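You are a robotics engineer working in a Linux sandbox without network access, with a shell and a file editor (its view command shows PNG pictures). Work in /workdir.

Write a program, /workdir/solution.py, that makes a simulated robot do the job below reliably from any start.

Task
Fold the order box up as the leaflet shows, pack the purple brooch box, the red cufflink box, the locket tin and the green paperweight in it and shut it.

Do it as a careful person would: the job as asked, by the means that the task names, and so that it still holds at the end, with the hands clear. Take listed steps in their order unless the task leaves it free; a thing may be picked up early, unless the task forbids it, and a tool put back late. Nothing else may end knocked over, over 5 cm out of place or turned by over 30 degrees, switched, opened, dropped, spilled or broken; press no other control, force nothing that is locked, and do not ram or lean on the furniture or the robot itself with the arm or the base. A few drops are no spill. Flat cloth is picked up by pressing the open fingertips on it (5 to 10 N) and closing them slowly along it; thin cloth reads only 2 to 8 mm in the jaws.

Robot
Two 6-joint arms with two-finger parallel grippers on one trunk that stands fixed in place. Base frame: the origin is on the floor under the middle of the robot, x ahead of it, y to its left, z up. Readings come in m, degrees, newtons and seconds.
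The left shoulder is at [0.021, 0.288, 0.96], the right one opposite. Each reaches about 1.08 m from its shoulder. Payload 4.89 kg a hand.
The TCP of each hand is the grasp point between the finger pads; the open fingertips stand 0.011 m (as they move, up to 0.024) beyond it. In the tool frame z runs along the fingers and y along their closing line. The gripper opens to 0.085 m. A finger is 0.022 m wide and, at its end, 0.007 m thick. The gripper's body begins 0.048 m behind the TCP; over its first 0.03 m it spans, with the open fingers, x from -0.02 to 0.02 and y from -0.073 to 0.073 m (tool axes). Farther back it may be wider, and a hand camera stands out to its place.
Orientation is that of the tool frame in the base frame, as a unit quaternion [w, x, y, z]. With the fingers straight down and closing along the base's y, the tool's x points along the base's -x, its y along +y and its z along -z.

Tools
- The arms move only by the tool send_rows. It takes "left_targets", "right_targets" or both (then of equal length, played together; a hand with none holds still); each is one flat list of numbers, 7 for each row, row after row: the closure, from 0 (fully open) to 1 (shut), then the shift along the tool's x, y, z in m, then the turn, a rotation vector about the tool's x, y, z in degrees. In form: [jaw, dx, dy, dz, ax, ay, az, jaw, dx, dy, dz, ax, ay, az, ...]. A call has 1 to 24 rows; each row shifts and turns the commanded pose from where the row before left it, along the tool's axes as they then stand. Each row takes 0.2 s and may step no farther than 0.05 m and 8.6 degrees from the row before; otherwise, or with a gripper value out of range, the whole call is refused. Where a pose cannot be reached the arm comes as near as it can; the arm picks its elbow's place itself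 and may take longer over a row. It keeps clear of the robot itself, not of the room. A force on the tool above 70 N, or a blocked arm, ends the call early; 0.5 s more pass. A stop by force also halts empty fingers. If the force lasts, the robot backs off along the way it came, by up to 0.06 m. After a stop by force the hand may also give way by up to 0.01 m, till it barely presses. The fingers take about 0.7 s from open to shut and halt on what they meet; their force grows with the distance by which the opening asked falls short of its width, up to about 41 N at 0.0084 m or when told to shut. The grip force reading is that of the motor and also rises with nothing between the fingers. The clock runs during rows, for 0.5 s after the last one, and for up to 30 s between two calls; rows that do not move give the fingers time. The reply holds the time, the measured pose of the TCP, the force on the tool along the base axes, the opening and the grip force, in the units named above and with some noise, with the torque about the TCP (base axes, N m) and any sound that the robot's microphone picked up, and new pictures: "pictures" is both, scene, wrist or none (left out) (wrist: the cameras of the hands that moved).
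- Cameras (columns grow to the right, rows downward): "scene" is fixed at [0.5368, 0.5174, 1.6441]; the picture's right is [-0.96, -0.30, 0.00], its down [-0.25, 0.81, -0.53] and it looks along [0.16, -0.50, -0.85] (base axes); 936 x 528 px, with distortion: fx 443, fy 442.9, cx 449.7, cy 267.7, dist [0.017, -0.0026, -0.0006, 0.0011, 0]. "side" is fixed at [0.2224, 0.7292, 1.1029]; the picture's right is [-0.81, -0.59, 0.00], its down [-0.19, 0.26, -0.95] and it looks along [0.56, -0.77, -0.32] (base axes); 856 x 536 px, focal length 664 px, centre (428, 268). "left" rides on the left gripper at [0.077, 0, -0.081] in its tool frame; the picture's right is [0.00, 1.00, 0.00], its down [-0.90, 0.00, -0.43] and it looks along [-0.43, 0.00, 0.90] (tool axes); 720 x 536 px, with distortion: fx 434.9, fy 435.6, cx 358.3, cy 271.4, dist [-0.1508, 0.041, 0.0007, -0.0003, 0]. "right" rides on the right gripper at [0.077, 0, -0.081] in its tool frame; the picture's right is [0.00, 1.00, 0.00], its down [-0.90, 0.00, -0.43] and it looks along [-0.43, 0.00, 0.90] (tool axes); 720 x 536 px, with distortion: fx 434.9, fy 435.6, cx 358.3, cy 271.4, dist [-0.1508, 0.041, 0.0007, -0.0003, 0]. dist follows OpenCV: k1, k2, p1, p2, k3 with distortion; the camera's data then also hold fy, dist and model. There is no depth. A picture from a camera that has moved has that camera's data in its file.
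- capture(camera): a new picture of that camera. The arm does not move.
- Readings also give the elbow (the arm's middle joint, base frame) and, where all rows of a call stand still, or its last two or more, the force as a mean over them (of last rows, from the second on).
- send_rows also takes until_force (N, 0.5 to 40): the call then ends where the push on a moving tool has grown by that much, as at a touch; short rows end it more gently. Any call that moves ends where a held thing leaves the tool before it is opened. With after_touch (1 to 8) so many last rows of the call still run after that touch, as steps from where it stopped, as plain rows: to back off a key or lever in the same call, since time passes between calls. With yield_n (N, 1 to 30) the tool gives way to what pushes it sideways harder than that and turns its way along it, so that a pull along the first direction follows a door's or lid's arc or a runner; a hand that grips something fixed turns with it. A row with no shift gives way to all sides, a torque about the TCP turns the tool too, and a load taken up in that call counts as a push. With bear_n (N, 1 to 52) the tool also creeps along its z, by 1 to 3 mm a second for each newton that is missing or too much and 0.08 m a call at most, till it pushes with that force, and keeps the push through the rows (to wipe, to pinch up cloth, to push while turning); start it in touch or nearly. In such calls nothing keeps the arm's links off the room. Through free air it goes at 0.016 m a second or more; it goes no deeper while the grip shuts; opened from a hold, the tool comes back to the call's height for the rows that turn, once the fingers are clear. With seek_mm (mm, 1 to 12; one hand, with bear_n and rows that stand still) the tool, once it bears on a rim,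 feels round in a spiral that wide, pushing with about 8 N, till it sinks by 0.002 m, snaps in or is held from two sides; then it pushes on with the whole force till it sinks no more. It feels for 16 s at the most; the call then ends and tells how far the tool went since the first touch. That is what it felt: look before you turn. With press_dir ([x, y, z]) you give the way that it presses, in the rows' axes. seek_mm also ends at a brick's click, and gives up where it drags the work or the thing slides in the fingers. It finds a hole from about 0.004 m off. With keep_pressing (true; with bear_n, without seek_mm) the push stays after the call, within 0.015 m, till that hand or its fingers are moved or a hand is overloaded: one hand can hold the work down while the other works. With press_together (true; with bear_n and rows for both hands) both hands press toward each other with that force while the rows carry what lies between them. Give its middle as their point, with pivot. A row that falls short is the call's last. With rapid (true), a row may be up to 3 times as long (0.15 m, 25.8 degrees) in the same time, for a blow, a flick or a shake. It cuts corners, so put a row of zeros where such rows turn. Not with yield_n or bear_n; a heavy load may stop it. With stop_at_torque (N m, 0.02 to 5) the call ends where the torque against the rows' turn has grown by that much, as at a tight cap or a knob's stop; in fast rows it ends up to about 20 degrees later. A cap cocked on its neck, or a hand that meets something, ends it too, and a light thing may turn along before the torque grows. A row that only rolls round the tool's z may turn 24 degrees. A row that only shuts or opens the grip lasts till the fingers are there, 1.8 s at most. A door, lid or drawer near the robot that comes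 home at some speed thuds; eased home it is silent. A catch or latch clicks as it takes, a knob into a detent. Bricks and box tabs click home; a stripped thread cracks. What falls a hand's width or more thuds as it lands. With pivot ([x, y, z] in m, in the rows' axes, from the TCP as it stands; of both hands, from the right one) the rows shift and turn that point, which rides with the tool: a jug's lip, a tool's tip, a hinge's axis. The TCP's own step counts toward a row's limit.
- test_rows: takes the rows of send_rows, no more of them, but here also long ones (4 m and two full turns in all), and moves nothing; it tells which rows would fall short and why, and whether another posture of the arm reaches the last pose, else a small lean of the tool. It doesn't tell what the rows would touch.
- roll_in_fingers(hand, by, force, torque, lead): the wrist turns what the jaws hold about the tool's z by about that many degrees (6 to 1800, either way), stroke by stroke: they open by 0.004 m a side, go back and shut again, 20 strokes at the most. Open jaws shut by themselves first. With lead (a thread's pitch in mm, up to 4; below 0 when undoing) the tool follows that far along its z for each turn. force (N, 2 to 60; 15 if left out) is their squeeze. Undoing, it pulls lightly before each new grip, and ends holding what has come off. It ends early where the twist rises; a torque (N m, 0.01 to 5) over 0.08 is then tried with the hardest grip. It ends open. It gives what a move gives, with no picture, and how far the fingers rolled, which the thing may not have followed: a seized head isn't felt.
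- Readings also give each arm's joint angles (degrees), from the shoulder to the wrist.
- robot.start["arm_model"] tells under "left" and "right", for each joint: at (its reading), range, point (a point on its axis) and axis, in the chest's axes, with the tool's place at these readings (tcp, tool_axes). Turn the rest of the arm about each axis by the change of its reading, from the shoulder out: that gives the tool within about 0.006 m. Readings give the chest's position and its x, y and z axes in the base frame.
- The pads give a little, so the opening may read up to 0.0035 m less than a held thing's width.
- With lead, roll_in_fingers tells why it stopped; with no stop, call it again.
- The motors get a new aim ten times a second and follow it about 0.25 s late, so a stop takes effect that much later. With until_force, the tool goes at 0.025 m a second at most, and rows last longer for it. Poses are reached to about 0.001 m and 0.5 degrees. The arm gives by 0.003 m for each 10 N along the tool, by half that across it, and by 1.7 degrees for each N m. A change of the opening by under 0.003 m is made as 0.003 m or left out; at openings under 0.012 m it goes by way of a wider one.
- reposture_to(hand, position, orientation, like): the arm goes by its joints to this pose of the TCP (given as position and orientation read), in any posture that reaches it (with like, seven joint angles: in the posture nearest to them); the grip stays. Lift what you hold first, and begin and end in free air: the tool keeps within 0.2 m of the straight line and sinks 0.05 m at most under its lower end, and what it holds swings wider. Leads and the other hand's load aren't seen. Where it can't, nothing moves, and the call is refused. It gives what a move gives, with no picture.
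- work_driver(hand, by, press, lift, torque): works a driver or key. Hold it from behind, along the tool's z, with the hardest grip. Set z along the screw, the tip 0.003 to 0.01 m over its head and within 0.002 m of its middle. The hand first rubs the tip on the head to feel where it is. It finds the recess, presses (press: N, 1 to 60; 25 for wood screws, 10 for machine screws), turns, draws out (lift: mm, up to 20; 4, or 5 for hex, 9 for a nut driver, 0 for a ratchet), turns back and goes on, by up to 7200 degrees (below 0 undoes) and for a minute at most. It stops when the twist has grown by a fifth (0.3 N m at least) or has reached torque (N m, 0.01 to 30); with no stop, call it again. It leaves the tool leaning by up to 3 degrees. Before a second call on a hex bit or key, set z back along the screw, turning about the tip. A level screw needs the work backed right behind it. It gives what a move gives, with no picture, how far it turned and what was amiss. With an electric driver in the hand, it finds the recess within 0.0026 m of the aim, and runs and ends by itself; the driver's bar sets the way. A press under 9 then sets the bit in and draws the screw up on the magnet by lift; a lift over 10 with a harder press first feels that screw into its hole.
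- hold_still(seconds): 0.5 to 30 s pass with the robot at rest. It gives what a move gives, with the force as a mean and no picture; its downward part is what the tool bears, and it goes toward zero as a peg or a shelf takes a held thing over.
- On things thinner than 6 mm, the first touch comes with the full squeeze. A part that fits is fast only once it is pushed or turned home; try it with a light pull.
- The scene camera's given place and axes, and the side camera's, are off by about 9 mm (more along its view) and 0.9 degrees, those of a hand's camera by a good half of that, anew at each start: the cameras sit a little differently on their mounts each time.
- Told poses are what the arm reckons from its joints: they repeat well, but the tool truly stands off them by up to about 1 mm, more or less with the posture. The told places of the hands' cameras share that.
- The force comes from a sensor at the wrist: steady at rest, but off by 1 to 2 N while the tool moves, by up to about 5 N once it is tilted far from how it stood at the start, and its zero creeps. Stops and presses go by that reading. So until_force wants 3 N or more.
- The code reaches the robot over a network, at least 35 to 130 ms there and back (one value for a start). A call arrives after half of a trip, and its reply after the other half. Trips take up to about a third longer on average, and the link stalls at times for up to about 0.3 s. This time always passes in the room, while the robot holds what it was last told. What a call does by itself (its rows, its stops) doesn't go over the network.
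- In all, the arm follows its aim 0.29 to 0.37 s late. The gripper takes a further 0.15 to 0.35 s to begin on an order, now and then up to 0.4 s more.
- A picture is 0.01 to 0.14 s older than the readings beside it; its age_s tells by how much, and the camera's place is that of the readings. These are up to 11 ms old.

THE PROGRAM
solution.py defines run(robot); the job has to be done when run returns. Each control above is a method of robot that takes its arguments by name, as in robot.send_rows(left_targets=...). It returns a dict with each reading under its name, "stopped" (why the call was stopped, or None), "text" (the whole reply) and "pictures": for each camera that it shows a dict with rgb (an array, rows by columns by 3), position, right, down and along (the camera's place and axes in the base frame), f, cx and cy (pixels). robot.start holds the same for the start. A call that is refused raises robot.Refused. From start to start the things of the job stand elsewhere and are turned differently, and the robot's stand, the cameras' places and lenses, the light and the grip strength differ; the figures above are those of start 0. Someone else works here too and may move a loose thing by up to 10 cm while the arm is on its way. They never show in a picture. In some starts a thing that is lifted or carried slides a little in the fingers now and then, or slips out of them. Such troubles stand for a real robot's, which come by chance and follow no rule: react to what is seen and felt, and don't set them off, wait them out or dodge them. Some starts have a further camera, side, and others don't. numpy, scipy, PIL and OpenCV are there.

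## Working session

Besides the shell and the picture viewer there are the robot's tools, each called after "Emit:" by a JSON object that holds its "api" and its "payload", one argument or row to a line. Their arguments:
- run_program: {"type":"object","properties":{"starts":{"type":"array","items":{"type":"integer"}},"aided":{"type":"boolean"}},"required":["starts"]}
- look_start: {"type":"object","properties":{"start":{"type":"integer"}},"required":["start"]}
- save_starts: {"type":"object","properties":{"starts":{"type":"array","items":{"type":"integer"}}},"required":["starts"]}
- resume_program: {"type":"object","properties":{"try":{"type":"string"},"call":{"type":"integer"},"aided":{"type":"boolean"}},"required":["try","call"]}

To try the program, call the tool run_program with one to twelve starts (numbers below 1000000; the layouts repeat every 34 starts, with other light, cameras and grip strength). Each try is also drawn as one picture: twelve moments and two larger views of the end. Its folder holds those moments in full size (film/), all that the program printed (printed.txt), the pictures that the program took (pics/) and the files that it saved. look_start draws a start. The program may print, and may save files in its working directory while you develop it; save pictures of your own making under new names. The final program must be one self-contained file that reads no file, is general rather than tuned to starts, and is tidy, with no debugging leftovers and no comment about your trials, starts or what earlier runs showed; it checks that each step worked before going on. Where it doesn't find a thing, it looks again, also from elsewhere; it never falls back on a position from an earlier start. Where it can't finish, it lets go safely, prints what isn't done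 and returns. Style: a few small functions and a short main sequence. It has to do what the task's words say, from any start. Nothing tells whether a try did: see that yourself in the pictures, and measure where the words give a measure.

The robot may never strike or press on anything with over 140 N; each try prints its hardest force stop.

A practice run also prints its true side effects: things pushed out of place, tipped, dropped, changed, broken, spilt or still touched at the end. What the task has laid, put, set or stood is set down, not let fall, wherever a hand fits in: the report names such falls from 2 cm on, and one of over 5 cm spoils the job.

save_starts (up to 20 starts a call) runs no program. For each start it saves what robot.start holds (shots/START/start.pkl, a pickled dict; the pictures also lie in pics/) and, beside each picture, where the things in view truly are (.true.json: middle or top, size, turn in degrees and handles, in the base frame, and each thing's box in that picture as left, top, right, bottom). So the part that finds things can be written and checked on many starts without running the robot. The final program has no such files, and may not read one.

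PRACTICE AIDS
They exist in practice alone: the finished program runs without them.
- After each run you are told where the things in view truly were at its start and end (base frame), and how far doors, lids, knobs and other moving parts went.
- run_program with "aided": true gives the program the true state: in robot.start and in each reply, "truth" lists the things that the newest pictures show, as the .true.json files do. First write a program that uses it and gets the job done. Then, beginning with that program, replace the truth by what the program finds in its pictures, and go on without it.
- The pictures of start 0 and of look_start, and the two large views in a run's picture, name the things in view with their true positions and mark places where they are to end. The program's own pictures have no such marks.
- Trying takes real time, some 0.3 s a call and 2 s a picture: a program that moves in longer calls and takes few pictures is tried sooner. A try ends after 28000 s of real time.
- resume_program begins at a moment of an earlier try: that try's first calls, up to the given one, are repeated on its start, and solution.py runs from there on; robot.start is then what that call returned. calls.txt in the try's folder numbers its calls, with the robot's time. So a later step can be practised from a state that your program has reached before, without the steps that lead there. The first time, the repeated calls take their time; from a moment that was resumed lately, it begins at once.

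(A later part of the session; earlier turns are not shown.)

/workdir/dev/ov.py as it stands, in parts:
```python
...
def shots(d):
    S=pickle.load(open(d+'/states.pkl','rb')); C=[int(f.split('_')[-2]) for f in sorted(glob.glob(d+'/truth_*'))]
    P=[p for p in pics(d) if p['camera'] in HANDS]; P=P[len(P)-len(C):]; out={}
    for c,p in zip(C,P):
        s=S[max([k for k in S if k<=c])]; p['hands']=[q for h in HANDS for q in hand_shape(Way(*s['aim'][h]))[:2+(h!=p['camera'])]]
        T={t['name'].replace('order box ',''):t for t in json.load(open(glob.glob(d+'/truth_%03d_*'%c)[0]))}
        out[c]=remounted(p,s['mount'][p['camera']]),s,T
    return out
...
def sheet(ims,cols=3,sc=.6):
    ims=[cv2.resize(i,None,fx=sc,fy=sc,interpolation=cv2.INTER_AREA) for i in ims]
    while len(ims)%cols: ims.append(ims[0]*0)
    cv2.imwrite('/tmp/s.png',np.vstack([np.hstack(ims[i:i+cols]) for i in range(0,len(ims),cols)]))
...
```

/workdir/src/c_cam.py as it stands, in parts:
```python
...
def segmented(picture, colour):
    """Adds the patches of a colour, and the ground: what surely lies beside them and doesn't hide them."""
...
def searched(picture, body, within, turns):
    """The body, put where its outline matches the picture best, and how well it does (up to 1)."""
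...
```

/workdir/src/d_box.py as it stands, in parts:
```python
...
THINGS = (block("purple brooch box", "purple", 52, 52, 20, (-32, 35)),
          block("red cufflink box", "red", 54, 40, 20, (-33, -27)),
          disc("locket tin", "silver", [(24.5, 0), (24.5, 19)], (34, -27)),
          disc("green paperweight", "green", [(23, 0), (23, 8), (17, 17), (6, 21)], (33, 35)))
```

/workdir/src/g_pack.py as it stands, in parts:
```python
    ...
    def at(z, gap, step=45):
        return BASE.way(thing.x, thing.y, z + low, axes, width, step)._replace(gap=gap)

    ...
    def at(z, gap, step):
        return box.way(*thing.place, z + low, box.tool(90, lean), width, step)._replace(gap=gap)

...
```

```bash
cd /workdir; cat src/f_fold.py
```

```text
# ---------------------------------------------------------------- folding

def press(rig, hand, hover, brace, depth=25):
    """From a hover, pins the card to the table with the open fingertips, braced against a push to come."""
    touch = hover.point - UP * (hover.point[2] + hover.axes[2] @ (0, 0, finger_length(hover.gap)) - 3 - 11 * abs(hover.axes[2, 0]))
    rig.go(hand, hover, hover._replace(point=touch + UP * 6), hover._replace(point=touch),
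           hover._replace(point=touch + 4.5 * brace - (2, 0, depth), step=6))
    if rig.force(hand)[2] < 15:
        raise Trouble("the hand does not bear on the card")


def pinned(rig, box, u, v, brace):
    """Pins the card at u, v with the right hand, and gives the box as it then lies."""
    for _ in range(4):
        box = placed(rig, box)
        rig.travel(left=lookout(box, np.clip(v + 70, -40, 170)), right=holding(box, u, v))
        aimed, box = box, look(rig, box, np.clip(v + 70, -40, 170))
        if box.off(aimed) < 15:
            press(rig, "right", holding(box, u, v), box.axes @ (*brace, 0))
            aimed, box = box, look(rig, box, np.clip(v + 70, -40, 170))
            if box.off(aimed) < 10 and rig.force("right")[2] > 15:
                return box
    raise Trouble("the box does not stay in its place")


def flank(box, crease, out, axes):
    """Poses of the shut fingers by how far out from a crease their flank is, and how high over it their tips are."""
    return lambda w, z, step=45: box.way(*(np.add(crease, np.multiply(out, w + 11))), z + 1.5, axes, 0, step)


def edge_grip(rig, hand, box, crease, out, length, axes, force):
    """Pushes the fingers' flank on a flat panel's edge, which friction then lets them lift.

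    Gives the flank's poses from the crease as felt, and the arc that lifts the edge."""
    at, outward = flank(box, crease, out, axes), box.axes @ (*out, 0)
    rig.go(hand, rig.raised(hand), at(length + 9, 90), at(length + 9, 8), *[at(length + 9, -1.5, 5)] * 4)
    idle, squeeze, sink = rig.force(hand), force / 3, 4.5 + max(0, 0.1 * force * outward[0])
    for _ in range(4):
        rig.go(hand, *[at(length - squeeze, -sink, 4)] * 3)
        push = (rig.force(hand) - idle) @ outward
        if push > 0.85 * force:
            break
        squeeze += np.clip((force - push) / 2, 2, 5)
    felt = np.clip((rig.tip(hand) - box(*crease)) @ outward - 10.2 - length, -4, 4)
    at = flank(box, np.add(crease, np.multiply(out, felt)), out, axes)
    arc = ((8, 1), (16, 1), (24, 1), (32, 0.9), (42, 0.6))
    return at, [at(*(length * heading(angle) - (share * (squeeze + felt), sink)), 3) for angle, share in arc]


def bend_up(rig, box, name, top, seconds=8):
    """Lifts a side, a wing or the flap from the table and bends it over to the angle top."""
    out = PANELS[name][2]
    length, radius, along = (49.5, 38, 10) if "side" in name else (41, 32, 192 * ("wing" in name))
    crease, axes = np.add(PANELS[name][1], (0, along)), box.tool(-90 * out[1])
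    if box.folds.get(name, 0) < 55:
        at, arc = edge_grip(rig, "left", box, crease, out, length, axes, 0.48 * length + 1)
    else:
        at = flank(box, crease, out, axes)
        w, z = length * heading(min(box.folds[name], 90)) + (10, -12)
        arc = [rig.raised("left"), at(w, 90), at(w, z, 20), at(w / 2, z, 6)]

    def on_face(angle, step):
        way = at(*(radius * heading(angle) + 1.5 * heading(angle - 90)), step)
        return way._replace(point=way.point + box.axes[:, 1] * 40 * ("wing" in name) * np.clip(angle / 45 - 2, 0, 1))

    over = np.linspace(90, top, int((top - 90) / 12) + 2)
    rig.go("left", *arc, on_face(70, 6), *(on_face(angle, 6) for angle in (90, 90, 90, *over, top, top)))
    rig.wait(seconds)
    clear = 8 if top > 120 else 35
    rig.go("left", *(on_face(angle, 15) for angle in np.linspace(top, 90, 4)), at(clear, length + 15, 20), at(clear, 90))


def on_ear(box, name, angle, z=None, off=0, step=45):
    """The shut fingers against the outer face of an ear that is folded in by this angle."""
    su, sv = ENDS[name.split()[0]], PANELS[name][2][1]
    u, v = (95.5, 83.2) + 40 * heading(angle + 90) + (12.5 + off) * heading(angle)
    axes = box.tool(su * sv * np.clip(angle, 0, 140), 14, sv * (90 + su * (angle - 90)))
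    return box.way(su * u, sv * v, z or np.interp(angle, (60, 115), (10, 22)), axes, 0, step)


def bend_in(rig, box, name, top, seconds):
    """Sweeps an ear of a standing side round to the angle top, the hand rolling along."""
    start = np.clip(box.folds[name] - 45, -45, 15)
    rig.go("left", rig.raised("left"), on_ear(box, name, start, 85), on_ear(box, name, start))
    rig.go("left", *(on_ear(box, name, angle) for angle in (*np.linspace(start, top, int(top - start) // 8 + 1), top, top)))
    rig.wait(seconds)
    rig.go("left", on_ear(box, name, top, 22, 8), on_ear(box, name, top, 90, 15, 20))


Fold = namedtuple("Fold", "bend hold top seconds rest least")
FOLDS = {
    "near side": Fold(bend_up, (0, -35), 162, 8, 91, 87),
    "far side": Fold(bend_up, (-10, -35), 164, 8, 91, 87),
    "far back ear": Fold(bend_in, (-10, -35), 166, 2, 92, 70),
    "near back ear": Fold(bend_in, (-10, -35), 166, 2, 92, 70),
    "far front ear": Fold(bend_in, (-35, -168), 164, 2, 90, 80),
    "near front ear": Fold(bend_in, (45, -168), 164, 2, 90, 80),
    "near wing": Fold(bend_up, (15, 165), 168, 8, 96, 90),
    "far wing": Fold(bend_up, (-15, 165), 168, 8, 96, 90),
    "flap": Fold(bend_up, (0, 175), 100, 0.5, 50, 38),
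}


def fold(rig, box, name):
    """Creases one panel, bending it well past the angle that it is to spring back to."""
    bend, (u, v), top, seconds, rest, least = FOLDS[name]
    for _ in range(4):
        box = pinned(rig, box, u, v, PANELS[name][2] if bend is bend_up else (0, 0))
        bend(rig, box, name, top, seconds)
        ears = {ear: -34 for ear, (parent, *_) in PANELS.items() if parent == name and "ear" in ear.split()}
        box = look(rig, box.folded({name: rest, **ears}), np.clip(v + 70, -40, 170), *{PANELS[name][0], name} - {"floor", "lid"})
        if box.folds[name] >= least:
            return box
        top += 5 * (box.folds[name] > least - 15)
    raise Trouble(f"the {name} does not stay folded")


def square_sides(rig, box):
    """Nudges the sides of the pinned box upright, so that the front ears lie where the front wall takes them in."""
    sides = ["near side", "far side"]
    for beyond in (0, 2, 4):
        for name in sides:
            at = flank(box, PANELS[name][1], PANELS[name][2], box.tool(0))
            rig.go("left", rig.raised("left"), at(22, 90), at(22, 23.5), at(6.5, 23.5, 8), *[at(-beyond, 23.5, 3)] * 6,
                   at(17, 23.5, 8), at(17, 90))
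        box = look(rig, box.folded(dict.fromkeys(sides, 91)), -40, *sides)
        sides = [name for name in sides if box.folds[name] < 87.5]
        if not sides:
            return box
    raise Trouble("the sides do not stay upright")


def raise_front(rig, box):
    """Raises the front wall against the ears and bends its top over. Tells whether it is seen to stand."""
    at = flank(box, (0, -86.6), (0, -1), box.tool(90))
    if box.folds.get("front", 0) < 20:  # a first bend leaves the edge high enough for the fingers to get under it
        _, arc = edge_grip(rig, "right", box, (0, -135.5), (0, -1), 55, box.tool(90), 20)
        rig.go("right", *arc, at(113, 32, 10))
    up = [radius * heading(angle) - (3, 10) for angle, radius in ((6, 102), (15, 101), (25, 99.5), (35, 98), (50, 98), (65, 98), (80, 98))]
    over = ((0, 88), (-15, 85), (-28, 76), (-37, 64), (-41, 53), (-43, 46), (-43, 39), (-42, 32))
    rig.go("right", at(113, 32), at(113, -0.5, 10), *(at(*point, 6) for point in (*up, *over) for _ in range(2)))
    rig.go("right", at(-42, 55, 15), at(-25, 80, 15), at(10, 90, 15), at(70, 90, 20), *[at(90, 110)] * 2)
    picture = segmented(rig.picture("right"), box.colour)
    return misfit(picture, box.folded({"front": 52, "rim": 52, "inner": 14})) < misfit(picture, box.folded({"front": 0, "rim": 0}))


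def rolling(box, v, z, lean, gap, step=7):
    """Poses of the right hand by where its rear finger's pad ends."""
    return box.way(0, v, z, box.tool(0, lean), gap, step, (0, -gap / 2))


def roll_front(rig, box):
    """Rolls the raised wall over the ears and pinches it shut. Tells whether it then is three plies thick."""
    down = ((-140, 50, 25, 42), (-110, 48, 25, 42), (-95, 44, 25, 42), (-88.5, 35, 25, 42), (-88.5, 34, 12, 42),
            (-88.5, 33, 0, 42), (-88.5, 27, 0, 36), (-88.5, 20, 0, 32), (-88.5, 14, 0, 32), (-88.5, 9, 0, 32),
            (-88.5, 4, 0, 32), (-88.5, 4, 0, 26), (-89, 4, 0, 20), (-89, 5, 0, 14), (-89, 6, 0, 8))
    rig.go("right", rolling(box, -215, 90, 25, 42, 45), rolling(box, -210, 50, 25, 42, 45),
           *(rolling(box, *pose) for pose in down for _ in range(4)))
    rig.go("right", *[rolling(box, -89, 6, 0, 8)._replace(gap=0)] * 4)
    thickness = rig.gap("right")
    rig.go("right", *[front_wall(box, 7, thickness + 15)] * 4, front_wall(box, 70, thickness + 15), *[front_wall(box, 70, 0)] * 4)
    return 6 < thickness < 12


def seat_front(rig, box):
    """Presses the rolled wall home from above. Tells whether it stands at its height."""
    rig.go("right", front_wall(box, 54, 0), *[front_wall(box, 42, 0, 3)] * 4)
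    return 47 < rig.tip("right")[2] < 55


def close_front(rig, box):
    """Makes the double front wall, while the left hand pins the floor."""
    for _ in range(3):
        press(rig, "left", box.way(0, 40, 100, box.tool(-90, 20, 90), 50), -0.5 * box.axes[:, 1], 20)
        locked = raise_front(rig, box) and roll_front(rig, box) and seat_front(rig, box)
        rig.go("right", rig.raised("right", 110))
        rig.travel(left=lookout(box, -20), right=aside(box))
        doubtful = ["front"] if locked else ["front", "rim", "inner"]
        box = look(rig, box.folded(dict.fromkeys(("front", "rim", "inner"), 90 if locked else 50)), -20, *doubtful)
        if locked and box.folds["front"] > 80:
            return box
    raise Trouble("the front wall does not lock over the ears")


def from_behind(box, v, z, lean, step=12):
    """Poses of the left hand, leaning back, by where the front corner of its shut fingers is."""
    return box.way(0, v, z, box.tool(-90, lean, 90), 0, step, (-11, 0))


def under_lid(box, radius, angle, lean, step=12):
    return from_behind(box, *((86.6, 1.5) + radius * heading(angle)), lean, step)


def raise_back(rig, box):
    """Creases the back wall upright, while the right hand holds the box by its front wall."""
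    rig.travel(left=under_lid(box, 290, 25, 32, 45), right=front_wall(box, 80, 30))
    rig.go("right", front_wall(box, 22, 30), *[front_wall(box, 22, 0)] * 4)
    up = ((260, 5, 32), (200, 5, 32), (198, 20, 40), (195, 35, 45), (190, 50, 45), (180, 65, 45), (150, 75, 42),
          (110, 80, 38), (75, 85, 32), (65, 90, 30), (65, 94, 30))
    rig.go("left", *(under_lid(box, *pose) for pose in up for _ in range(2)))
    rig.wait(8)
    rig.go("left", under_lid(box, 65, 70, 50), under_lid(box, 130, 50, 55), under_lid(box, 260, 30, 45, 25),
           from_behind(box, 340, 230, 20, 45))
    rig.go("right", *[front_wall(box, 22, 30)] * 4, front_wall(box, 80, 30), aside(box))
    box = look(rig, box.folded({"back": 41}), 60, "back")
    if box.folds["back"] < 30:
        raise Trouble("the back wall does not stay up")
    return box
```

```bash
cd /workdir; cat src/g_pack.py src/h_shut.py src/y_main.py; cat dev/mk dev/lg dev/r_x.py dev/r_body.py
```

```text
# ---------------------------------------------------------------- packing

def thing_in(picture, thing, within):
    """The thing fitted to a picture, or None where it isn't within that distance of where it was."""
    picture = segmented(picture, thing.colour)
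    thing, score = searched(picture, thing, within, thing.turns)
    values = fitted(lambda values: [(picture, thing.at(*values))], np.array([thing.x, thing.y, thing.yaw]), np.array([5, 5, 10]))
    return thing.at(*values) if score > 0.6 else None


def close_look(rig, thing):
    """The thing as the right camera sees it from straight above, where its height doesn't shift it."""
    for _ in range(4):
        rig.travel(right=viewpoint("right", thing(0, 0, thing.top), BASE.tool(70, 10, 160 - 360), 215))
        seen = thing_in(rig.picture("right"), thing, 130)
        if seen and np.hypot(seen.x - thing.x, seen.y - thing.y) < 15:
            return seen
        thing = seen or find(rig, "right", thing)[0]
    raise Trouble(f"the {thing.name} does not stay in its place")


def room(point, box, others):
    """How far a point is from the box's walls and from the other things."""
    beyond = abs(box.local(point)[:2]) - (94.5, 83)
    walls = np.linalg.norm(np.maximum(beyond, 0)) - min(beyond.max(), 0) - 5
    return min([walls] + [np.hypot(point[0] - other.x, point[1] - other.y) - 28 for other in others])


def grip_on(thing, box, others):
    """The roll and lean that take the thing with room for the fingers, and bring it to its place in reach."""
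    def cost(grip):
        roll, lean = grip
        width, across = thing.width(roll + 90), np.append(heading(roll + 90), 0)
        tightest = min(room(thing(0, 0) + s * across * (width / 2 + 10), box, others) for s in (-1, 1))
        return lean + width + abs(roll - 70) / 10 + 5 * max(0, 12 - tightest)

    def reaches(roll, lean):
        return min(reach("right", BASE.way(thing.x, thing.y, 80, BASE.tool(roll, lean, roll + 180), 60)),
                   reach("right", box.way(*thing.place, 80, box.tool(90, lean), 60))) > 0

    rolls = [wrapped(thing.yaw + roll - 45) + 45 for roll in range(0, 360, 90 if len(thing.turns) > 1 else 15)]
    grips = [(roll, lean) for roll in rolls if abs(roll - 45) <= 95 for lean in range(0, 25, 6) if reaches(roll, lean)]
    return first(sorted(grips, key=cost), f"the {thing.name} is out of reach")


def pick(rig, thing, roll, lean):
    """Feels for what the thing stands on and grips it 6 mm over that. Tells whether it is held."""
    axes, width = BASE.tool(roll, lean, roll + 180), thing.width(roll + 90)
    low = 11 * np.sin(np.radians(lean))

    def at(z, gap, step=45):
        return BASE.way(thing.x, thing.y, z + low, axes, width, step)._replace(gap=gap)

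    rig.go("right", at(76, width + 18), at(50, width + 18))
    rig.go("right", at(-8, width + 18, 5), until_force=4)
    felt = rig.tip("right")[2] - low
    foot = 12 if felt > 10 else 3 if felt > 1.5 else 0
    if felt < 17:
        rig.go("right", *[at(foot + 6, width + 18, 5)] * 2, *[at(foot + 6, width - 10)] * 5)
        if abs(rig.gap("right") - width) < 6:
            rig.go("right", at(foot + 16, width - 10, 10), at(70, width - 10, 25))
            return rig.gap("right") > width - 6
    rig.go("right", *[rig.aim["right"]._replace(gap=width + 18)] * 4, at(76, width + 18))
    return False


def put(rig, box, thing, lean):
    """Carries the held thing over the walls and sets it down at its place. Gives the box as last seen."""
    width, gap, low = rig.gap("right") + 1, rig.aim["right"].gap, 11 * np.sin(np.radians(lean))

    def at(z, gap, step):
        return box.way(*thing.place, z + low, box.tool(90, lean), width, step)._replace(gap=gap)

    rig.go("right", at(70, gap, 30))
    box = look(rig, box, 60)
    if rig.gap("right") > width - 6:
        rig.go("right", at(70, gap, 30))
        rig.go("right", at(9, gap, 5), until_force=6)
        rig.go("right", *[rig.aim["right"]._replace(gap=width + 7)] * 4, at(35, width + 7, 10), at(76, width + 7, 45))
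    return box


def pack(rig, box, things, index):
    """Puts one thing in its place in the box, and takes it again wherever it is seen to lie otherwise."""
    thing, others = things[index], things[:index] + things[index + 1:]
    for _ in range(5):
        thing = close_look(rig, thing)
        roll, lean = grip_on(thing, box, others)
        if pick(rig, thing, roll, lean):
            box = put(rig, box, thing, lean)
            rig.travel(right=aside(box))
            placed = thing_in(rig.picture("left"), thing.at(*box(*thing.place)[:2], box.yaw, foot=3), 80)
            thing = placed or thing
            if placed and np.linalg.norm(box.local(placed(0, 0))[:2] - thing.place) < 7:
                things[index] = placed
                return box
    raise Trouble(f"the {thing.name} does not get into the box")


# ---------------------------------------------------------------- shutting

def on_lid(radius, angle, out=1.5):
    """v, z of a point on the lid's outer face, with the back wall upright and the lid open by this angle."""
    return (86.6, 50.5) + radius * heading(180 - angle) + out * heading(90 - angle)


def clamping(box, angle, lean, gap, step=8, radius=78):
    """Poses of the left hand with one finger on the lid; the other, opened, backs the back wall."""
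    radius, spot = (radius - 7, gap / 2) if angle < lean else (radius, gap / 2 + 7)
    return box.way(0, *on_lid(radius, angle), box.tool(0, lean, 90), gap, step, (0, -spot))


def from_front(box, v, z, lean=15, step=45):
    """Poses of the open right hand, leaning forward, by where the rear corners of its fingertips are."""
    return box.way(0, v, z, box.tool(90, lean), 60, step, (-11, 0))


def on_flap(bend, angle):
    return on_lid(163.1, angle, 0) + 29 * heading(180 - angle + bend) + 1.5 * heading(90 - angle + bend)


def lower_lid(rig, box):
    """Brings the lid over to just above the front wall, which the right hand keeps from sliding away."""
    start = box.folds["back"] - 15
    rig.travel(left=from_behind(box, 370, 230, 20, 45), right=from_front(box, -110, 110, 37))
    rig.move(left=[under_lid(box, 280, start, 42, 45)], right=[from_front(box, -100, 32, 37), from_front(box, -88.5, 32, 37, 4)])
    rig.go("left", under_lid(box, 200, start + 2, 42, 20),
           *(under_lid(box, *pose) for pose in ((195, 38, 45), (190, 50, 45), (180, 65, 45), (160, 78, 42))),
           *(from_behind(box, *on_lid(radius, angle), lean, 10)
             for radius, angle, lean in ((100, 90, 38), (90, 75, 30), (80, 60, 26), (78, 50, 26)) for _ in range(3)))
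    rig.go("left", *(clamping(box, 50, 26, gap) for gap in range(0, 86, 5)))
    rig.go("left", *(clamping(box, angle, 28, 85) for angle in (35, 35, 35, 25, 25, 25, 21)), *[clamping(box, 21, 28, 76)] * 4)


def tuck_flap(rig, box):
    """Bends the flap in and keeps it so while the lid goes down, till it is behind the front wall."""
    rig.go("right", from_front(box, -125, 40, 37, 12), from_front(box, -125, 110), from_front(box, *on_flap(50, 22.5) + (-4, 6), 15, 6),
           *(from_front(box, *on_flap(bend, 22), 15, 4) for bend in (55, 65, 80, 100) for _ in range(3)))
    rig.move(left=[clamping(box, angle, angle + 8, 75) for angle in (19, 17, 15, 13, 12, 12)],
             right=[from_front(box, *on_flap(*pose)) for pose in ((102, 20), (103, 18), (104, 16), (104, 14), (104, 13), (104, 13))])
    rig.move(left=[clamping(box, angle, angle + 9, 74) for angle in (11, 9, 8, 7, 7, 7)],
             right=[from_front(box, v, 60) for v in (-75, -78, -82, -88, -95, -100)])
    rig.go("right", from_front(box, -120, 110))


def shut(rig, box):
    box = look(rig, box, 60, "back")
    lower_lid(rig, box)
    tuck_flap(rig, box)
    rig.go("left", *[clamping(box, 0, 12, 73.5, 3)] * 3)
    rig.go("right", from_front(box, -50, 90, 20), from_front(box, -50, 68, 20), *[from_front(box, -50, 59, 20, 3)] * 3)
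    rig.wait(10)
    rig.go("right", from_front(box, -55, 90, 20), from_front(box, -150, 120, 20))
    rig.go("left", *[clamping(box, 0, 12, 85)] * 3, clamping(box, 40, 12, 85), clamping(box, 70, 12, 85, 15, 130))
    rig.travel(right=PARK["right"])
    return look(rig, box.folded({"back": 89, "lid": 91, "flap": 88, "near wing": 95, "far wing": 95}), 60, "back", "lid")


# ---------------------------------------------------------------- the job

def survey(rig):
    """The blank and the things as they lie."""
    box, pictures = calibrated(rig)
    things, picture = [], None
    for thing in THINGS:
        thing, picture = find(rig, "right", thing, picture)
        things.append(thing)
    return replace(box, table_edge=table_edge(pictures, box), tray=tray_rim(things)), things


def fold_body(rig, box):
    for name in ("near side", "far side", "far back ear", "near back ear", "far front ear", "near front ear"):
        box = fold(rig, box, name)
    return close_front(rig, square_sides(rig, box))


def fold_lid(rig, box):
    for name in ("near wing", "far wing", "flap"):
        box = fold(rig, box, name)
    return raise_back(rig, box)


#!/bin/bash
# usage: mk runner.py  -> development solution.py
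cd /workdir; cat src/[a-y]_*.py dev/spy.py dev/$1 > solution.py; python3 -m py_compile solution.py
#!/bin/bash
# usage: lg [regex] [width] [run prefix]
cd /workdir/runs; n=${3:-$(ls -d * | tail -1 | cut -c1-3)}; for d in $n*; do echo $d; sed -E 's/ +/ /g; s/\[ /[/g; s/ \]/]/g; s/np.float64//g' $d/log.txt | grep -E "${1:-.}" | cut -c1-${2:-170}; done; date
def run(robot):
    rig,box,things=resumed(robot,'039_start45',128)
    try:
        box=fold_lid(rig,box); log('LID',SPY.calls)
        for i in range(4): box=pack(rig,box,things,i)
        log('PACKED',SPY.calls)
        box=shut(rig,box)
        log('SHUT',SPY.calls)
        rig.travel(left=viewpoint("left", box(0,0,40), box.tool(0,35,180), 330)); box_in(segmented(rig.picture('left'),'teal'),box,['back','lid'])
        rig.travel(left=PARK['left'],right=viewpoint("right", box(0,-40,40), box.tool(90,35), 330)); box_in(segmented(rig.picture('right'),'teal'),box,['back','lid'])
        rig.wait(20); snap(rig,cam='right')
    except Trouble as e:
        log('TROUBLE',e,[f.name for f in traceback.extract_tb(e.__traceback__)]); print(e)
def run(robot):
    rig=begin(robot)
    try:
        box,things=survey(rig); t=SPY.pose()
        log('SURVEY','%.1f %.1f %.1f edge %d tray %d'%(box.x,box.y,box.yaw,box.table_edge,box.tray[:,1].max()),t and '| %.1f %.1f %.1f'%(t.x,t.y,t.yaw),[(th.colour,round(th.x),round(th.y)) for th in things])
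        box=fold_body(rig,box); log('BODY',SPY.calls)
        box=fold_lid(rig,box); log('LID',SPY.calls)
        for i in range(4): box=pack(rig,box,things,i)
        log('PACKED',SPY.calls)
        box=shut(rig,box)
        log('SHUT',box,SPY.calls)
    except Trouble as e:
        log('TROUBLE',e,[f.name for f in traceback.extract_tb(e.__traceback__)]); print(e)
```

```bash
cd /workdir; cat dev/spy.py dev/ov.py; cat /tmp/t.py; ls runs/041_start45; ls runs/041_start45/pics | tail -20; dev/lg . 150 041 | tail -40
```

```text
# ---- development only
import sys, json, pickle, time, traceback
np.set_printoptions(suppress=True, linewidth=200)
def log(*a):
    with open('log.txt','a') as f: print(*a,file=f)
TRUE={'left side':'near side','right side':'far side','left front ear':'near front ear','right front ear':'far front ear','left back ear':'near back ear','right back ear':'far back ear','left lid wing':'near wing','right lid wing':'far wing','front wall':'front','wall top':'rim','inner wall':'inner','back wall':'back','lid':'lid','lid flap':'flap'}
short=lambda k:''.join(w[0] for w in k.split()) if ' ' in k else k[:3]
class Spy:
    """wraps the robot; logs truth"""
    def __init__(s,robot): s.r=robot; s.start=robot.start; s.Refused=robot.Refused; s.seen={}; s.n=0; s.fresh={}; s.box=BASE; s.calls=0
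    def __getattr__(s,k): s.calls+=1; return getattr(s.r,k)
    def capture(s,camera):
        r=s.r.capture(camera=camera); s.n+=1; s.calls+=1
        s.fresh={TRUE.get(n,n):t for t in r.get('truth') or [] for n in [t['name'].replace('order box ','')]}; s.seen.update(s.fresh)
        if s.fresh: json.dump(list(s.fresh.values()),open('truth_%03d_%s.json'%(s.calls,camera),'w'))
        return r
    def pose(s):
        piv={'order box':(0,0),'near side':(-94.5,0),'far side':(94.5,0),'front':(0,-86.6),'back':(0,86.6)}
        flat=lambda n:n in s.fresh and abs(s.fresh[n]['now'])<2
        if flat('back'):
            piv['lid']=(0,135.6)
            if flat('lid'): piv['flap']=(0,298.7)
        if flat('front'): piv['rim']=(0,-135.5)
        A=[];Y=[]
        for n,(u,v) in piv.items():
            if n in s.fresh:
                p=s.fresh[n].get('pivot',s.fresh[n]['centre']); A+=[[1,0,u,-v],[0,1,v,u]]; Y+=[p[0]*1e3,p[1]*1e3]
        if len(A)<4: return None
        x,y,c,n=np.linalg.lstsq(np.array(A,float),np.array(Y),rcond=None)[0]
        return Frame(x,y,np.degrees(np.arctan2(n,c)))
    def angles(s): return ' '.join('%s=%.1f'%(short(k),t['now']) for k,t in sorted(s.fresh.items()) if 'now' in t and abs(t['now'])>0.7)
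def caller(depth=2):
    f=sys._getframe(depth)
    while f.f_code.co_name in('go','travel','move'): f=f.f_back
    return f
_move=Rig.move
def move(self,left=(),right=(),**kw):
    f=caller(); tag=f.f_code.co_name; W=f.f_locals.get('box') or self.robot.box; n=self.robot.calls
    try: return _move(self,left,right,**kw)
    finally:
        note(self,f)
        for h,w in zip(HANDS,(left,right)):
            if len(w) and self.robot.calls>n:
                p=self.pose(h); known=('clock','left_','right_','chest','left joints','right joints','stopped','stops so')
                extra=' | '.join(l for l in self.reply['text'].split('\n') if not l.startswith(known))[:200]
                log('%6.1f #%d'%(self.reply['clock'],self.robot.calls),tag,h[0],'tip',W.local(self.tip(h)).round(1),'err',((p.point-w[-1].point)@W.axes).round(1),'a%.1f'%np.degrees(Rotation.from_matrix(p.axes.T@w[-1].axes).magnitude()),'F',(self.force(h)@W.axes).round(1),'g%.1f'%p.gap,(self.reply['stopped'] or '')[:110],extra)
Rig.move=move
_box_in=box_in
def box_in(picture,box,doubtful):
    b=_box_in(picture,box,doubtful); t=SPY.pose(); SPY.box=b
    LAST['box']=vars(b)
    if STATES: STATES[SPY.calls]={**STATES[max(STATES)],'box':vars(b)}; pickle.dump(STATES,open('states.pkl','wb'))
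    log('  BOX #%d'%SPY.calls,caller(3).f_code.co_name,'%.1f %.1f %.1f'%(b.x,b.y,b.yaw),'mv %.1f'%b.off(box),'mis %.3f'%misfit(picture,b),' '.join('%s=%.1f'%(short(k),b.folds[k]) for k in doubtful),
        *(['| err',t.local(b(0,0))[:2].round(1),'%.1f'%(b.yaw-t.yaw),SPY.angles()] if t else []))
    return b
_thing_in=thing_in
def thing_in(picture,thing,within):
    g=_thing_in(picture,thing,within); t=SPY.fresh.get(thing.name)
    log('  THING #%d'%SPY.calls,caller(2).f_code.co_name,thing.colour,g and '%.1f %.1f %.1f'%(g.x,g.y,g.yaw),*(['| true',np.multiply(t['centre'],1000)-TABLE,t['yaw'],t['tilt']] if t else []))
    return g
def snap(rig,tag='',cam='scene'):
    rig.robot.capture(camera=cam); log('  SNAP #%d'%SPY.calls,tag,SPY.angles())
def save(tag,rig,**state):
    log('STATE',tag,'call',SPY.calls)
    state={k:([vars(t) for t in v] if isinstance(v,list) else vars(v)) for k,v in state.items()}
    pickle.dump(dict(state,mount=rig.mount,aim={h:tuple(w) for h,w in rig.aim.items()},calls=SPY.calls),open('state_%s.pkl'%tag,'wb'))
def begin(robot):
    global SPY
    SPY=Spy(robot); return Rig(SPY)
STATES={}; LAST={}
def note(rig,f):
    g=f
    while g:
        if isinstance(g.f_locals.get('things'),list): LAST['things']=[vars(t) for t in g.f_locals['things']]
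        g=g.f_back
    if isinstance(f.f_locals.get('box'),Box): LAST['box']=vars(f.f_locals['box'])
    STATES[SPY.calls]=dict(LAST,mount=rig.mount,aim={h:tuple(w) for h,w in rig.aim.items()},later={})
    pickle.dump(STATES,open('states.pkl','wb'))
def resumed(robot,name,call,folds={}):
    rig=begin(robot); S=pickle.load(open('/workdir/runs/%s/states.pkl'%name,'rb')); s=S[max(k for k in S if k<=call)]
    rig.mount=s['mount']; rig.aim.update({h:Way(*w) for h,w in s['aim'].items() if np.linalg.norm(rig.force(h))>8 or np.linalg.norm(w[0]-rig.aim[h].point)<4}); SPY.calls=call+1; STATES.update({k:v for k,v in S.items() if k<=call})
    s['box'].pop('tray_end',0); s['box'].setdefault('tray',tray_rim([Thing(**t) for t in s['things']]))
    box=SPY.box=Box(**s['box']).folded(folds); LAST.update(box=s['box'],things=s['things'])
    return rig,box,[Thing(**t) for t in s['things']]
"""overlay of the box estimate on pictures: ov.py run call..."""
import sys; sys.path.insert(0,'/workdir/dev')
from data import *
def shots(d):
    S=pickle.load(open(d+'/states.pkl','rb')); C=[int(f.split('_')[-2]) for f in sorted(glob.glob(d+'/truth_*'))]
    P=[p for p in pics(d) if p['camera'] in HANDS]; P=P[len(P)-len(C):]; out={}
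    for c,p in zip(C,P):
        s=S[max([k for k in S if k<=c])]; p['hands']=[q for h in HANDS for q in hand_shape(Way(*s['aim'][h]))[:2+(h!=p['camera'])]]
        T={t['name'].replace('order box ',''):t for t in json.load(open(glob.glob(d+'/truth_%03d_*'%c)[0]))}
        out[c]=remounted(p,s['mount'][p['camera']]),s,T
    return out
def draw(p,body):
    p=segmented(p,body.colour); im=(255*(p['rgb']/255.)**0.7).astype(np.uint8); inside=silhouette(p,body); band=cv2.dilate(inside,np.ones((41,41),np.uint8))-inside
    im[(inside&p['ground'])>0]=(255,0,0); im[(band&p['mask'])>0]=(255,255,0)
    for part in body.parts(p['position']): cv2.polylines(im,[project(p,part).round().astype(np.int32)],True,(255,0,255),1)
    return im[:,:,::-1]
def sheet(ims,cols=3,sc=.6):
    ims=[cv2.resize(i,None,fx=sc,fy=sc,interpolation=cv2.INTER_AREA) for i in ims]
    while len(ims)%cols: ims.append(ims[0]*0)
    cv2.imwrite('/tmp/s.png',np.vstack([np.hstack(ims[i:i+cols]) for i in range(0,len(ims),cols)]))
if __name__=='__main__':
    Z=shots(glob.glob('/workdir/runs/%s*'%sys.argv[1])[0])
    sheet([draw(Z[int(c)][0],Box(**{k:v for k,v in Z[int(c)][1]['box'].items() if k!='tray_end'})) for c in sys.argv[2:]])
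import sys; sys.path.insert(0,'/workdir/dev')
from data import *
import collections
good=collections.defaultdict(list); bad=[]; miss=[]
for d in sorted(glob.glob('/workdir/runs/03[23]_*'))+['/workdir/runs/039_start56','/workdir/runs/039_start36']:
    T=truth(d); L=pickle.load(open('/workdir/dev/layouts.pkl','rb'))[int(d.split('start')[1])%34]['T']
    for p in [p for p in pics(d) if p['camera']=='right'][-3:]:
        for th in THINGS:
            t=np.multiply(L[th.name]['centre'],1000)-TABLE; q=segmented(p,th.colour); f,sc=searched(q,th,500,th.turns); px=project(p,t)
            vis=30<px[0]<690 and 30<px[1]<300
            if np.hypot(f.x-t[0],f.y-t[1])<18: good[th.colour].append(sc) if vis else None
            else: bad.append((round(sc,2),th.colour,p['path'][14:],vis))
for k,v in good.items(): print(k,len(v),np.percentile(v,[0,10,50]).round(2))
print(sorted(bad)[::-1][:8],[b for b in bad if b[3]])
calls.txt
film
film.png
log.txt
pics
printed.txt
solution.py
states.pkl
truth_131_left.json
truth_133_left.json
truth_141_left.json
truth_144_left.json
truth_146_left.json
truth_155_left.json
truth_158_left.json
truth_160_left.json
truth_169_left.json
truth_179_left.json
truth_181_right.json
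truth_187_left.json
truth_192_left.json
truth_194_right.json
truth_200_left.json
truth_205_left.json
truth_207_right.json
truth_209_right.json
truth_211_right.json
truth_213_right.json
truth_215_right.json
truth_217_right.json
truth_219_right.json
truth_221_right.json
truth_223_right.json
247_left.json
247_left.png
249_right.json
249_right.png
251_right.json
251_right.png
253_right.json
253_right.png
255_right.json
255_right.png
257_right.json
257_right.png
259_right.json
259_right.png
261_right.json
261_right.png
263_right.json
263_right.png
266_right.json
266_right.png
 THING #181 close_look purple 680.8 -348.8 49.7 | true [681. -350. 22.] 50.0 0
 491.9 #182 pick r tip [-13.4 -475.1 53.4] err [-0.1 0.1 -1.1] a0.3 F [0.1 -0.3 -0.3] g70.5 
 494.6 #183 pick r tip [-13.4 -475. 11.7] err [-0.2 0.2 15.2] a0.2 F [-1. 0.2 2.] g70.5 stopped in row 11 (right hand): the force on the tool changed 
 497.8 #184 pick r tip [-13.3 -475.2 18.3] err [-0.1 -0. 0.5] a0.4 F [-0. -0.2 1.3] g50.8 
 499.1 #185 pick r tip [-13.6 -475.4 69.7] err [-0.4 -0.2 -0.1] a0.4 F [0. -0.3 0.] g50.8 
 503.5 #186 put r tip [-33.8 34.3 69.7] err [-1.7 -0.7 -0.1] a0.3 F [-0.1 -0.5 0.2] g50.8 
 BOX #187 put 695.8 126.5 -0.2 mv 0.3 mis 0.001 | err [1. 1.7] -0.2 bac=40.3 fbe=91.8 fs=91.4 fla=51.1 fro=89.4 inn=94.2 nbe=91.2 ns=91.4 nw=97.5 rim=
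 504.6 #188 put r tip [-33.5 34.4 69.7] err [-1.5 -0.7 -0.1] a0.2 F [0. -0.8 -0.7] g50.8 
 507.9 #189 put r tip [-33.5 34.6 9.5] err [-1.5 -0.4 0.7] a0.1 F [-0.2 -0.2 1.5] g50.8 
 510.7 #190 put r tip [-33.6 35. 77.6] err [-1.6 -0. 0.1] a0.1 F [0.1 0. -0.4] g58.9 
 512.8 #191 pack r tip [-0.4 -220.1 109.9] err [-0.4 -0.2 0.1] a0.5 F [0. -1. -0.2] g58.9 
 THING #192 pack purple 663.8 161.7 -1.2 | true [663. 161. 13.] 90.0 0
 515.2 #193 close_look r tip [98.1 -454.1 144.9] err [0.4 -0.4 0.4] a0.3 F [-0.2 0.5 -0.1] g84.7 
 THING #194 close_look red 806.9 -345.4 39.7 | true [808. -348. 22.] 40.0 0
 517.1 #195 pick r tip [112.7 -471.3 53.6] err [0.5 0.3 0.4] a0.4 F [-0. 0.1 -0.2] g58.0 
 519.9 #196 pick r tip [113. -471.2 11.7] err [0.7 0.4 16.5] a0.3 F [-1.2 0.2 2.1] g58.0 stopped in row 11 (right hand): the force on the tool changed
 522.9 #197 pick r tip [112.1 -472.3 18.] err [-0.3 -0.6 0.] a0.4 F [-0.1 -0.6 -0.2] g40.0 
 524.2 #198 pick r tip [112. -471.7 70.] err [-0.4 -0. 0.] a0.4 F [-0.1 -0.5 -1.1] g40.0 
 528.2 #199 put r tip [-33.2 -26.4 69.3] err [-0.2 0.6 -0.6] a0.2 F [0.4 -0.4 -0.9] g40.0 
 BOX #200 put 695.6 126.2 -0.2 mv 0.6 mis 0.002 | err [0.8 1.4] -0.2 bac=40.3 ffe=89.6 fs=91.4 fla=51.1 fro=89.4 inn=94.2 nbe=91.2 nfe=89.6 ns=91.4 ri
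 529.3 #201 put r tip [-32.8 -26.3 69.5] err [0.2 0.6 -0.4] a0.2 F [0.6 -0.8 -0.4] g40.0 
 532.7 #202 put r tip [-32.6 -27.1 9.1] err [0.4 -0.1 0.2] a0.1 F [-0.4 -1. 1.5] g40.0 
 535.2 #203 put r tip [-32.8 -27.2 76.6] err [0.2 -0.2 -0.6] a0.2 F [0.2 -0.4 -0.3] g48.7 
 537.4 #204 pack r tip [-0.1 -219.8 110.] err [-0.2 0.1 0.] a0.4 F [0.2 -0.3 -0.4] g60.0 
 THING #205 pack red None | true [663. 99. 13.] 90.0 0
 539.7 #206 close_look r tip [98.6 -451. 144.8] err [-1. -0.3 0.3] a0.1 F [-0.6 0.6 -0.1] g84.7 
 THING #207 close_look red None | true [663. 99. 13.] 90.0 0
 542.6 #208 find r tip [26.3 -526.1 387.6] err [-2.3 0.1 -0.2] a0.3 F [-0.3 -0.6 -0.6] g84.7 
 545.0 #210 find r tip [26.5 -325.8 387.4] err [-1.3 0.4 -0.4] a0.4 F [-0.1 -0. -0.1] g84.7 
 548.0 #212 close_look r tip [-44.3 -18.9 144.5] err [-0.1 0.4 0.] a0.3 F [-0. 0.6 -0.2] g84.7 
 THING #213 close_look red None | true [663. 99. 13.] 90.0 0
 551.0 #214 find r tip [25.8 -126. 387.3] err [-1.1 0.1 -0.5] a0.3 F [0.1 -0.4 -0.3] g84.7 
 554.0 #216 close_look r tip [-46.5 -7.1 143.3] err [-0.2 0.2 -1.2] a0.2 F [-0.1 0.3 -0.2] g84.7 
 THING #217 close_look red None | true [663. 99. 13.] 90.0 0
 556.9 #218 find r tip [25.5 -126. 387.3] err [-1.4 0.1 -0.5] a0.5 F [0.1 0.2 -0.1] g84.7 
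 560.0 #220 close_look r tip [-46.7 -6.9 143.3] err [-0.4 0.4 -1.2] a0.2 F [-0.9 0.6 0.4] g84.7 
 THING #221 close_look red None | true [663. 99. 13.] 90.0 0
 563.0 #222 find r tip [26.3 -126.2 386.7] err [-0.7 -0. -1.1] a0.4 F [0.3 -0.2 -0.9] g84.7 
TROUBLE the red cufflink box does not stay in its place ['run', 'pack', 'close_look']
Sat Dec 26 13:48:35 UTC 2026
```

```bash
cd /workdir; cat dev/data.py; cat > /tmp/t2.py <<'E'
import sys; sys.path.insert(0,'/workdir/dev')
from ov import *
Z=shots('/workdir/runs/041_start45')
ims=[]
for c in (181,192,194,205,209,211,213,215):
    p,s,T=Z[c]
    row=[]
    for th in THINGS:
        q=segmented(p,th.colour); 
        t=T.get(th.name)
        f,sc=searched(q,th.at(700,-100,0),500,th.turns)
        e=np.hypot(*(np.multiply(t['centre'],1000)[:2]-(f.x,f.y))) if t else -1
        row.append('%s %.2f e%.0f'%(th.colour,sc,e))
    print(c,p['camera'],row)
    ims.append(p['rgb'][:,:,::-1])
sheet(ims,4,.5)
E
python3 /tmp/t2.py
```

```text
import glob,json,pickle,re,sys,os
src=''.join(open(f).read() for f in sorted(glob.glob('/workdir/src/[a-y]_*.py')))
exec(compile(src,'src','exec'))
np.set_printoptions(suppress=True, linewidth=200)
def load(path):
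    path=path.replace('.png','')
    p=json.load(open(path+'.json')); p['rgb']=cv2.imread(path+'.png')[:,:,::-1].copy()
    p['position']=np.array(p['position'])*1000-TABLE
    p['axes']=np.column_stack([p['right'],p['down'],p['along']]); p['camera']=path.split('_')[-1]; p['path']=path
    A=np.column_stack([-0.9*p['axes'][:,1]-0.43*p['axes'][:,2],p['axes'][:,0],-0.43*p['axes'][:,1]+0.9*p['axes'][:,2]]); o=p['position']-A@CAMERA_MOUNT; gap=85
    p['hands']=hand_shape(Way(o,A,85,0))[:2] if p['camera'] in HANDS else []
    return p
def truth(d):
    seen={}
    for f in sorted(glob.glob(d+'/truth_*')+glob.glob(d+'/pics/*.true.json')):
        j=json.load(open(f)); j=j['things'] if isinstance(j,dict) else j
        seen.update({t['name'].replace('order box ',''):t for t in j})
    return seen
def pics(d,first=False): return [load(f) for f in sorted(glob.glob(d+'/pics/*.png')) if first or '/000_' not in f]
PIV={'order box':(0,0),'left side':(-94.5,0),'right side':(94.5,0),'front wall':(0,-86.6),'back wall':(0,86.6)}
FLAT={'lid':(0,135.6),'lid flap':(0,298.7),'wall top':(0,-135.5),'inner wall':(0,-142.3)}
def true_pose(seen,flat=True):
    A=[];Y=[]
    for n,(u,v) in {**PIV,**(FLAT if flat else {})}.items():
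        if n in seen:
            p=seen[n].get('pivot',seen[n]['centre']); A+=[[1,0,u,-v],[0,1,v,u]]; Y+=[p[0]*1e3,p[1]*1e3]
    x,y,c,s=np.linalg.lstsq(np.array(A,float),np.array(Y),rcond=None)[0]
    return np.array([x,y,np.degrees(np.arctan2(s,c))])
SURVEY=sorted(glob.glob('/workdir/runs/032_*')); SHOTS=['/workdir/shots/%d'%i for i in range(34)]
NAMES=['purple brooch box','red cufflink box','locket tin','green paperweight']
181 right ['purple 0.66 e4', 'red 0.64 e6', 'silver 0.65 e5', 'green 0.69 e24']
192 left ['purple 0.64 e3', 'red 0.24 e713', 'silver 0.45 e418', 'green 0.21 e724']
194 right ['purple 0.27 e382', 'red 0.60 e13', 'silver 0.62 e11', 'green 0.51 e17']
205 left ['purple 0.67 e3', 'red 0.69 e15', 'silver 0.45 e419', 'green 0.21 e742']
209 right ['purple 0.26 e795', 'red 0.54 e860', 'silver 0.79 e3', 'green 0.83 e10']
211 right ['purple 0.80 e9', 'red 0.91 e7', 'silver 0.93 e1', 'green 0.92 e7']
213 right ['purple 0.74 e15', 'red 0.71 e11', 'silver 0.51 e397', 'green 0.24 e608']
215 right ['purple 0.89 e7', 'red 0.90 e3', 'silver 0.93 e3', 'green 0.73 e5']
```

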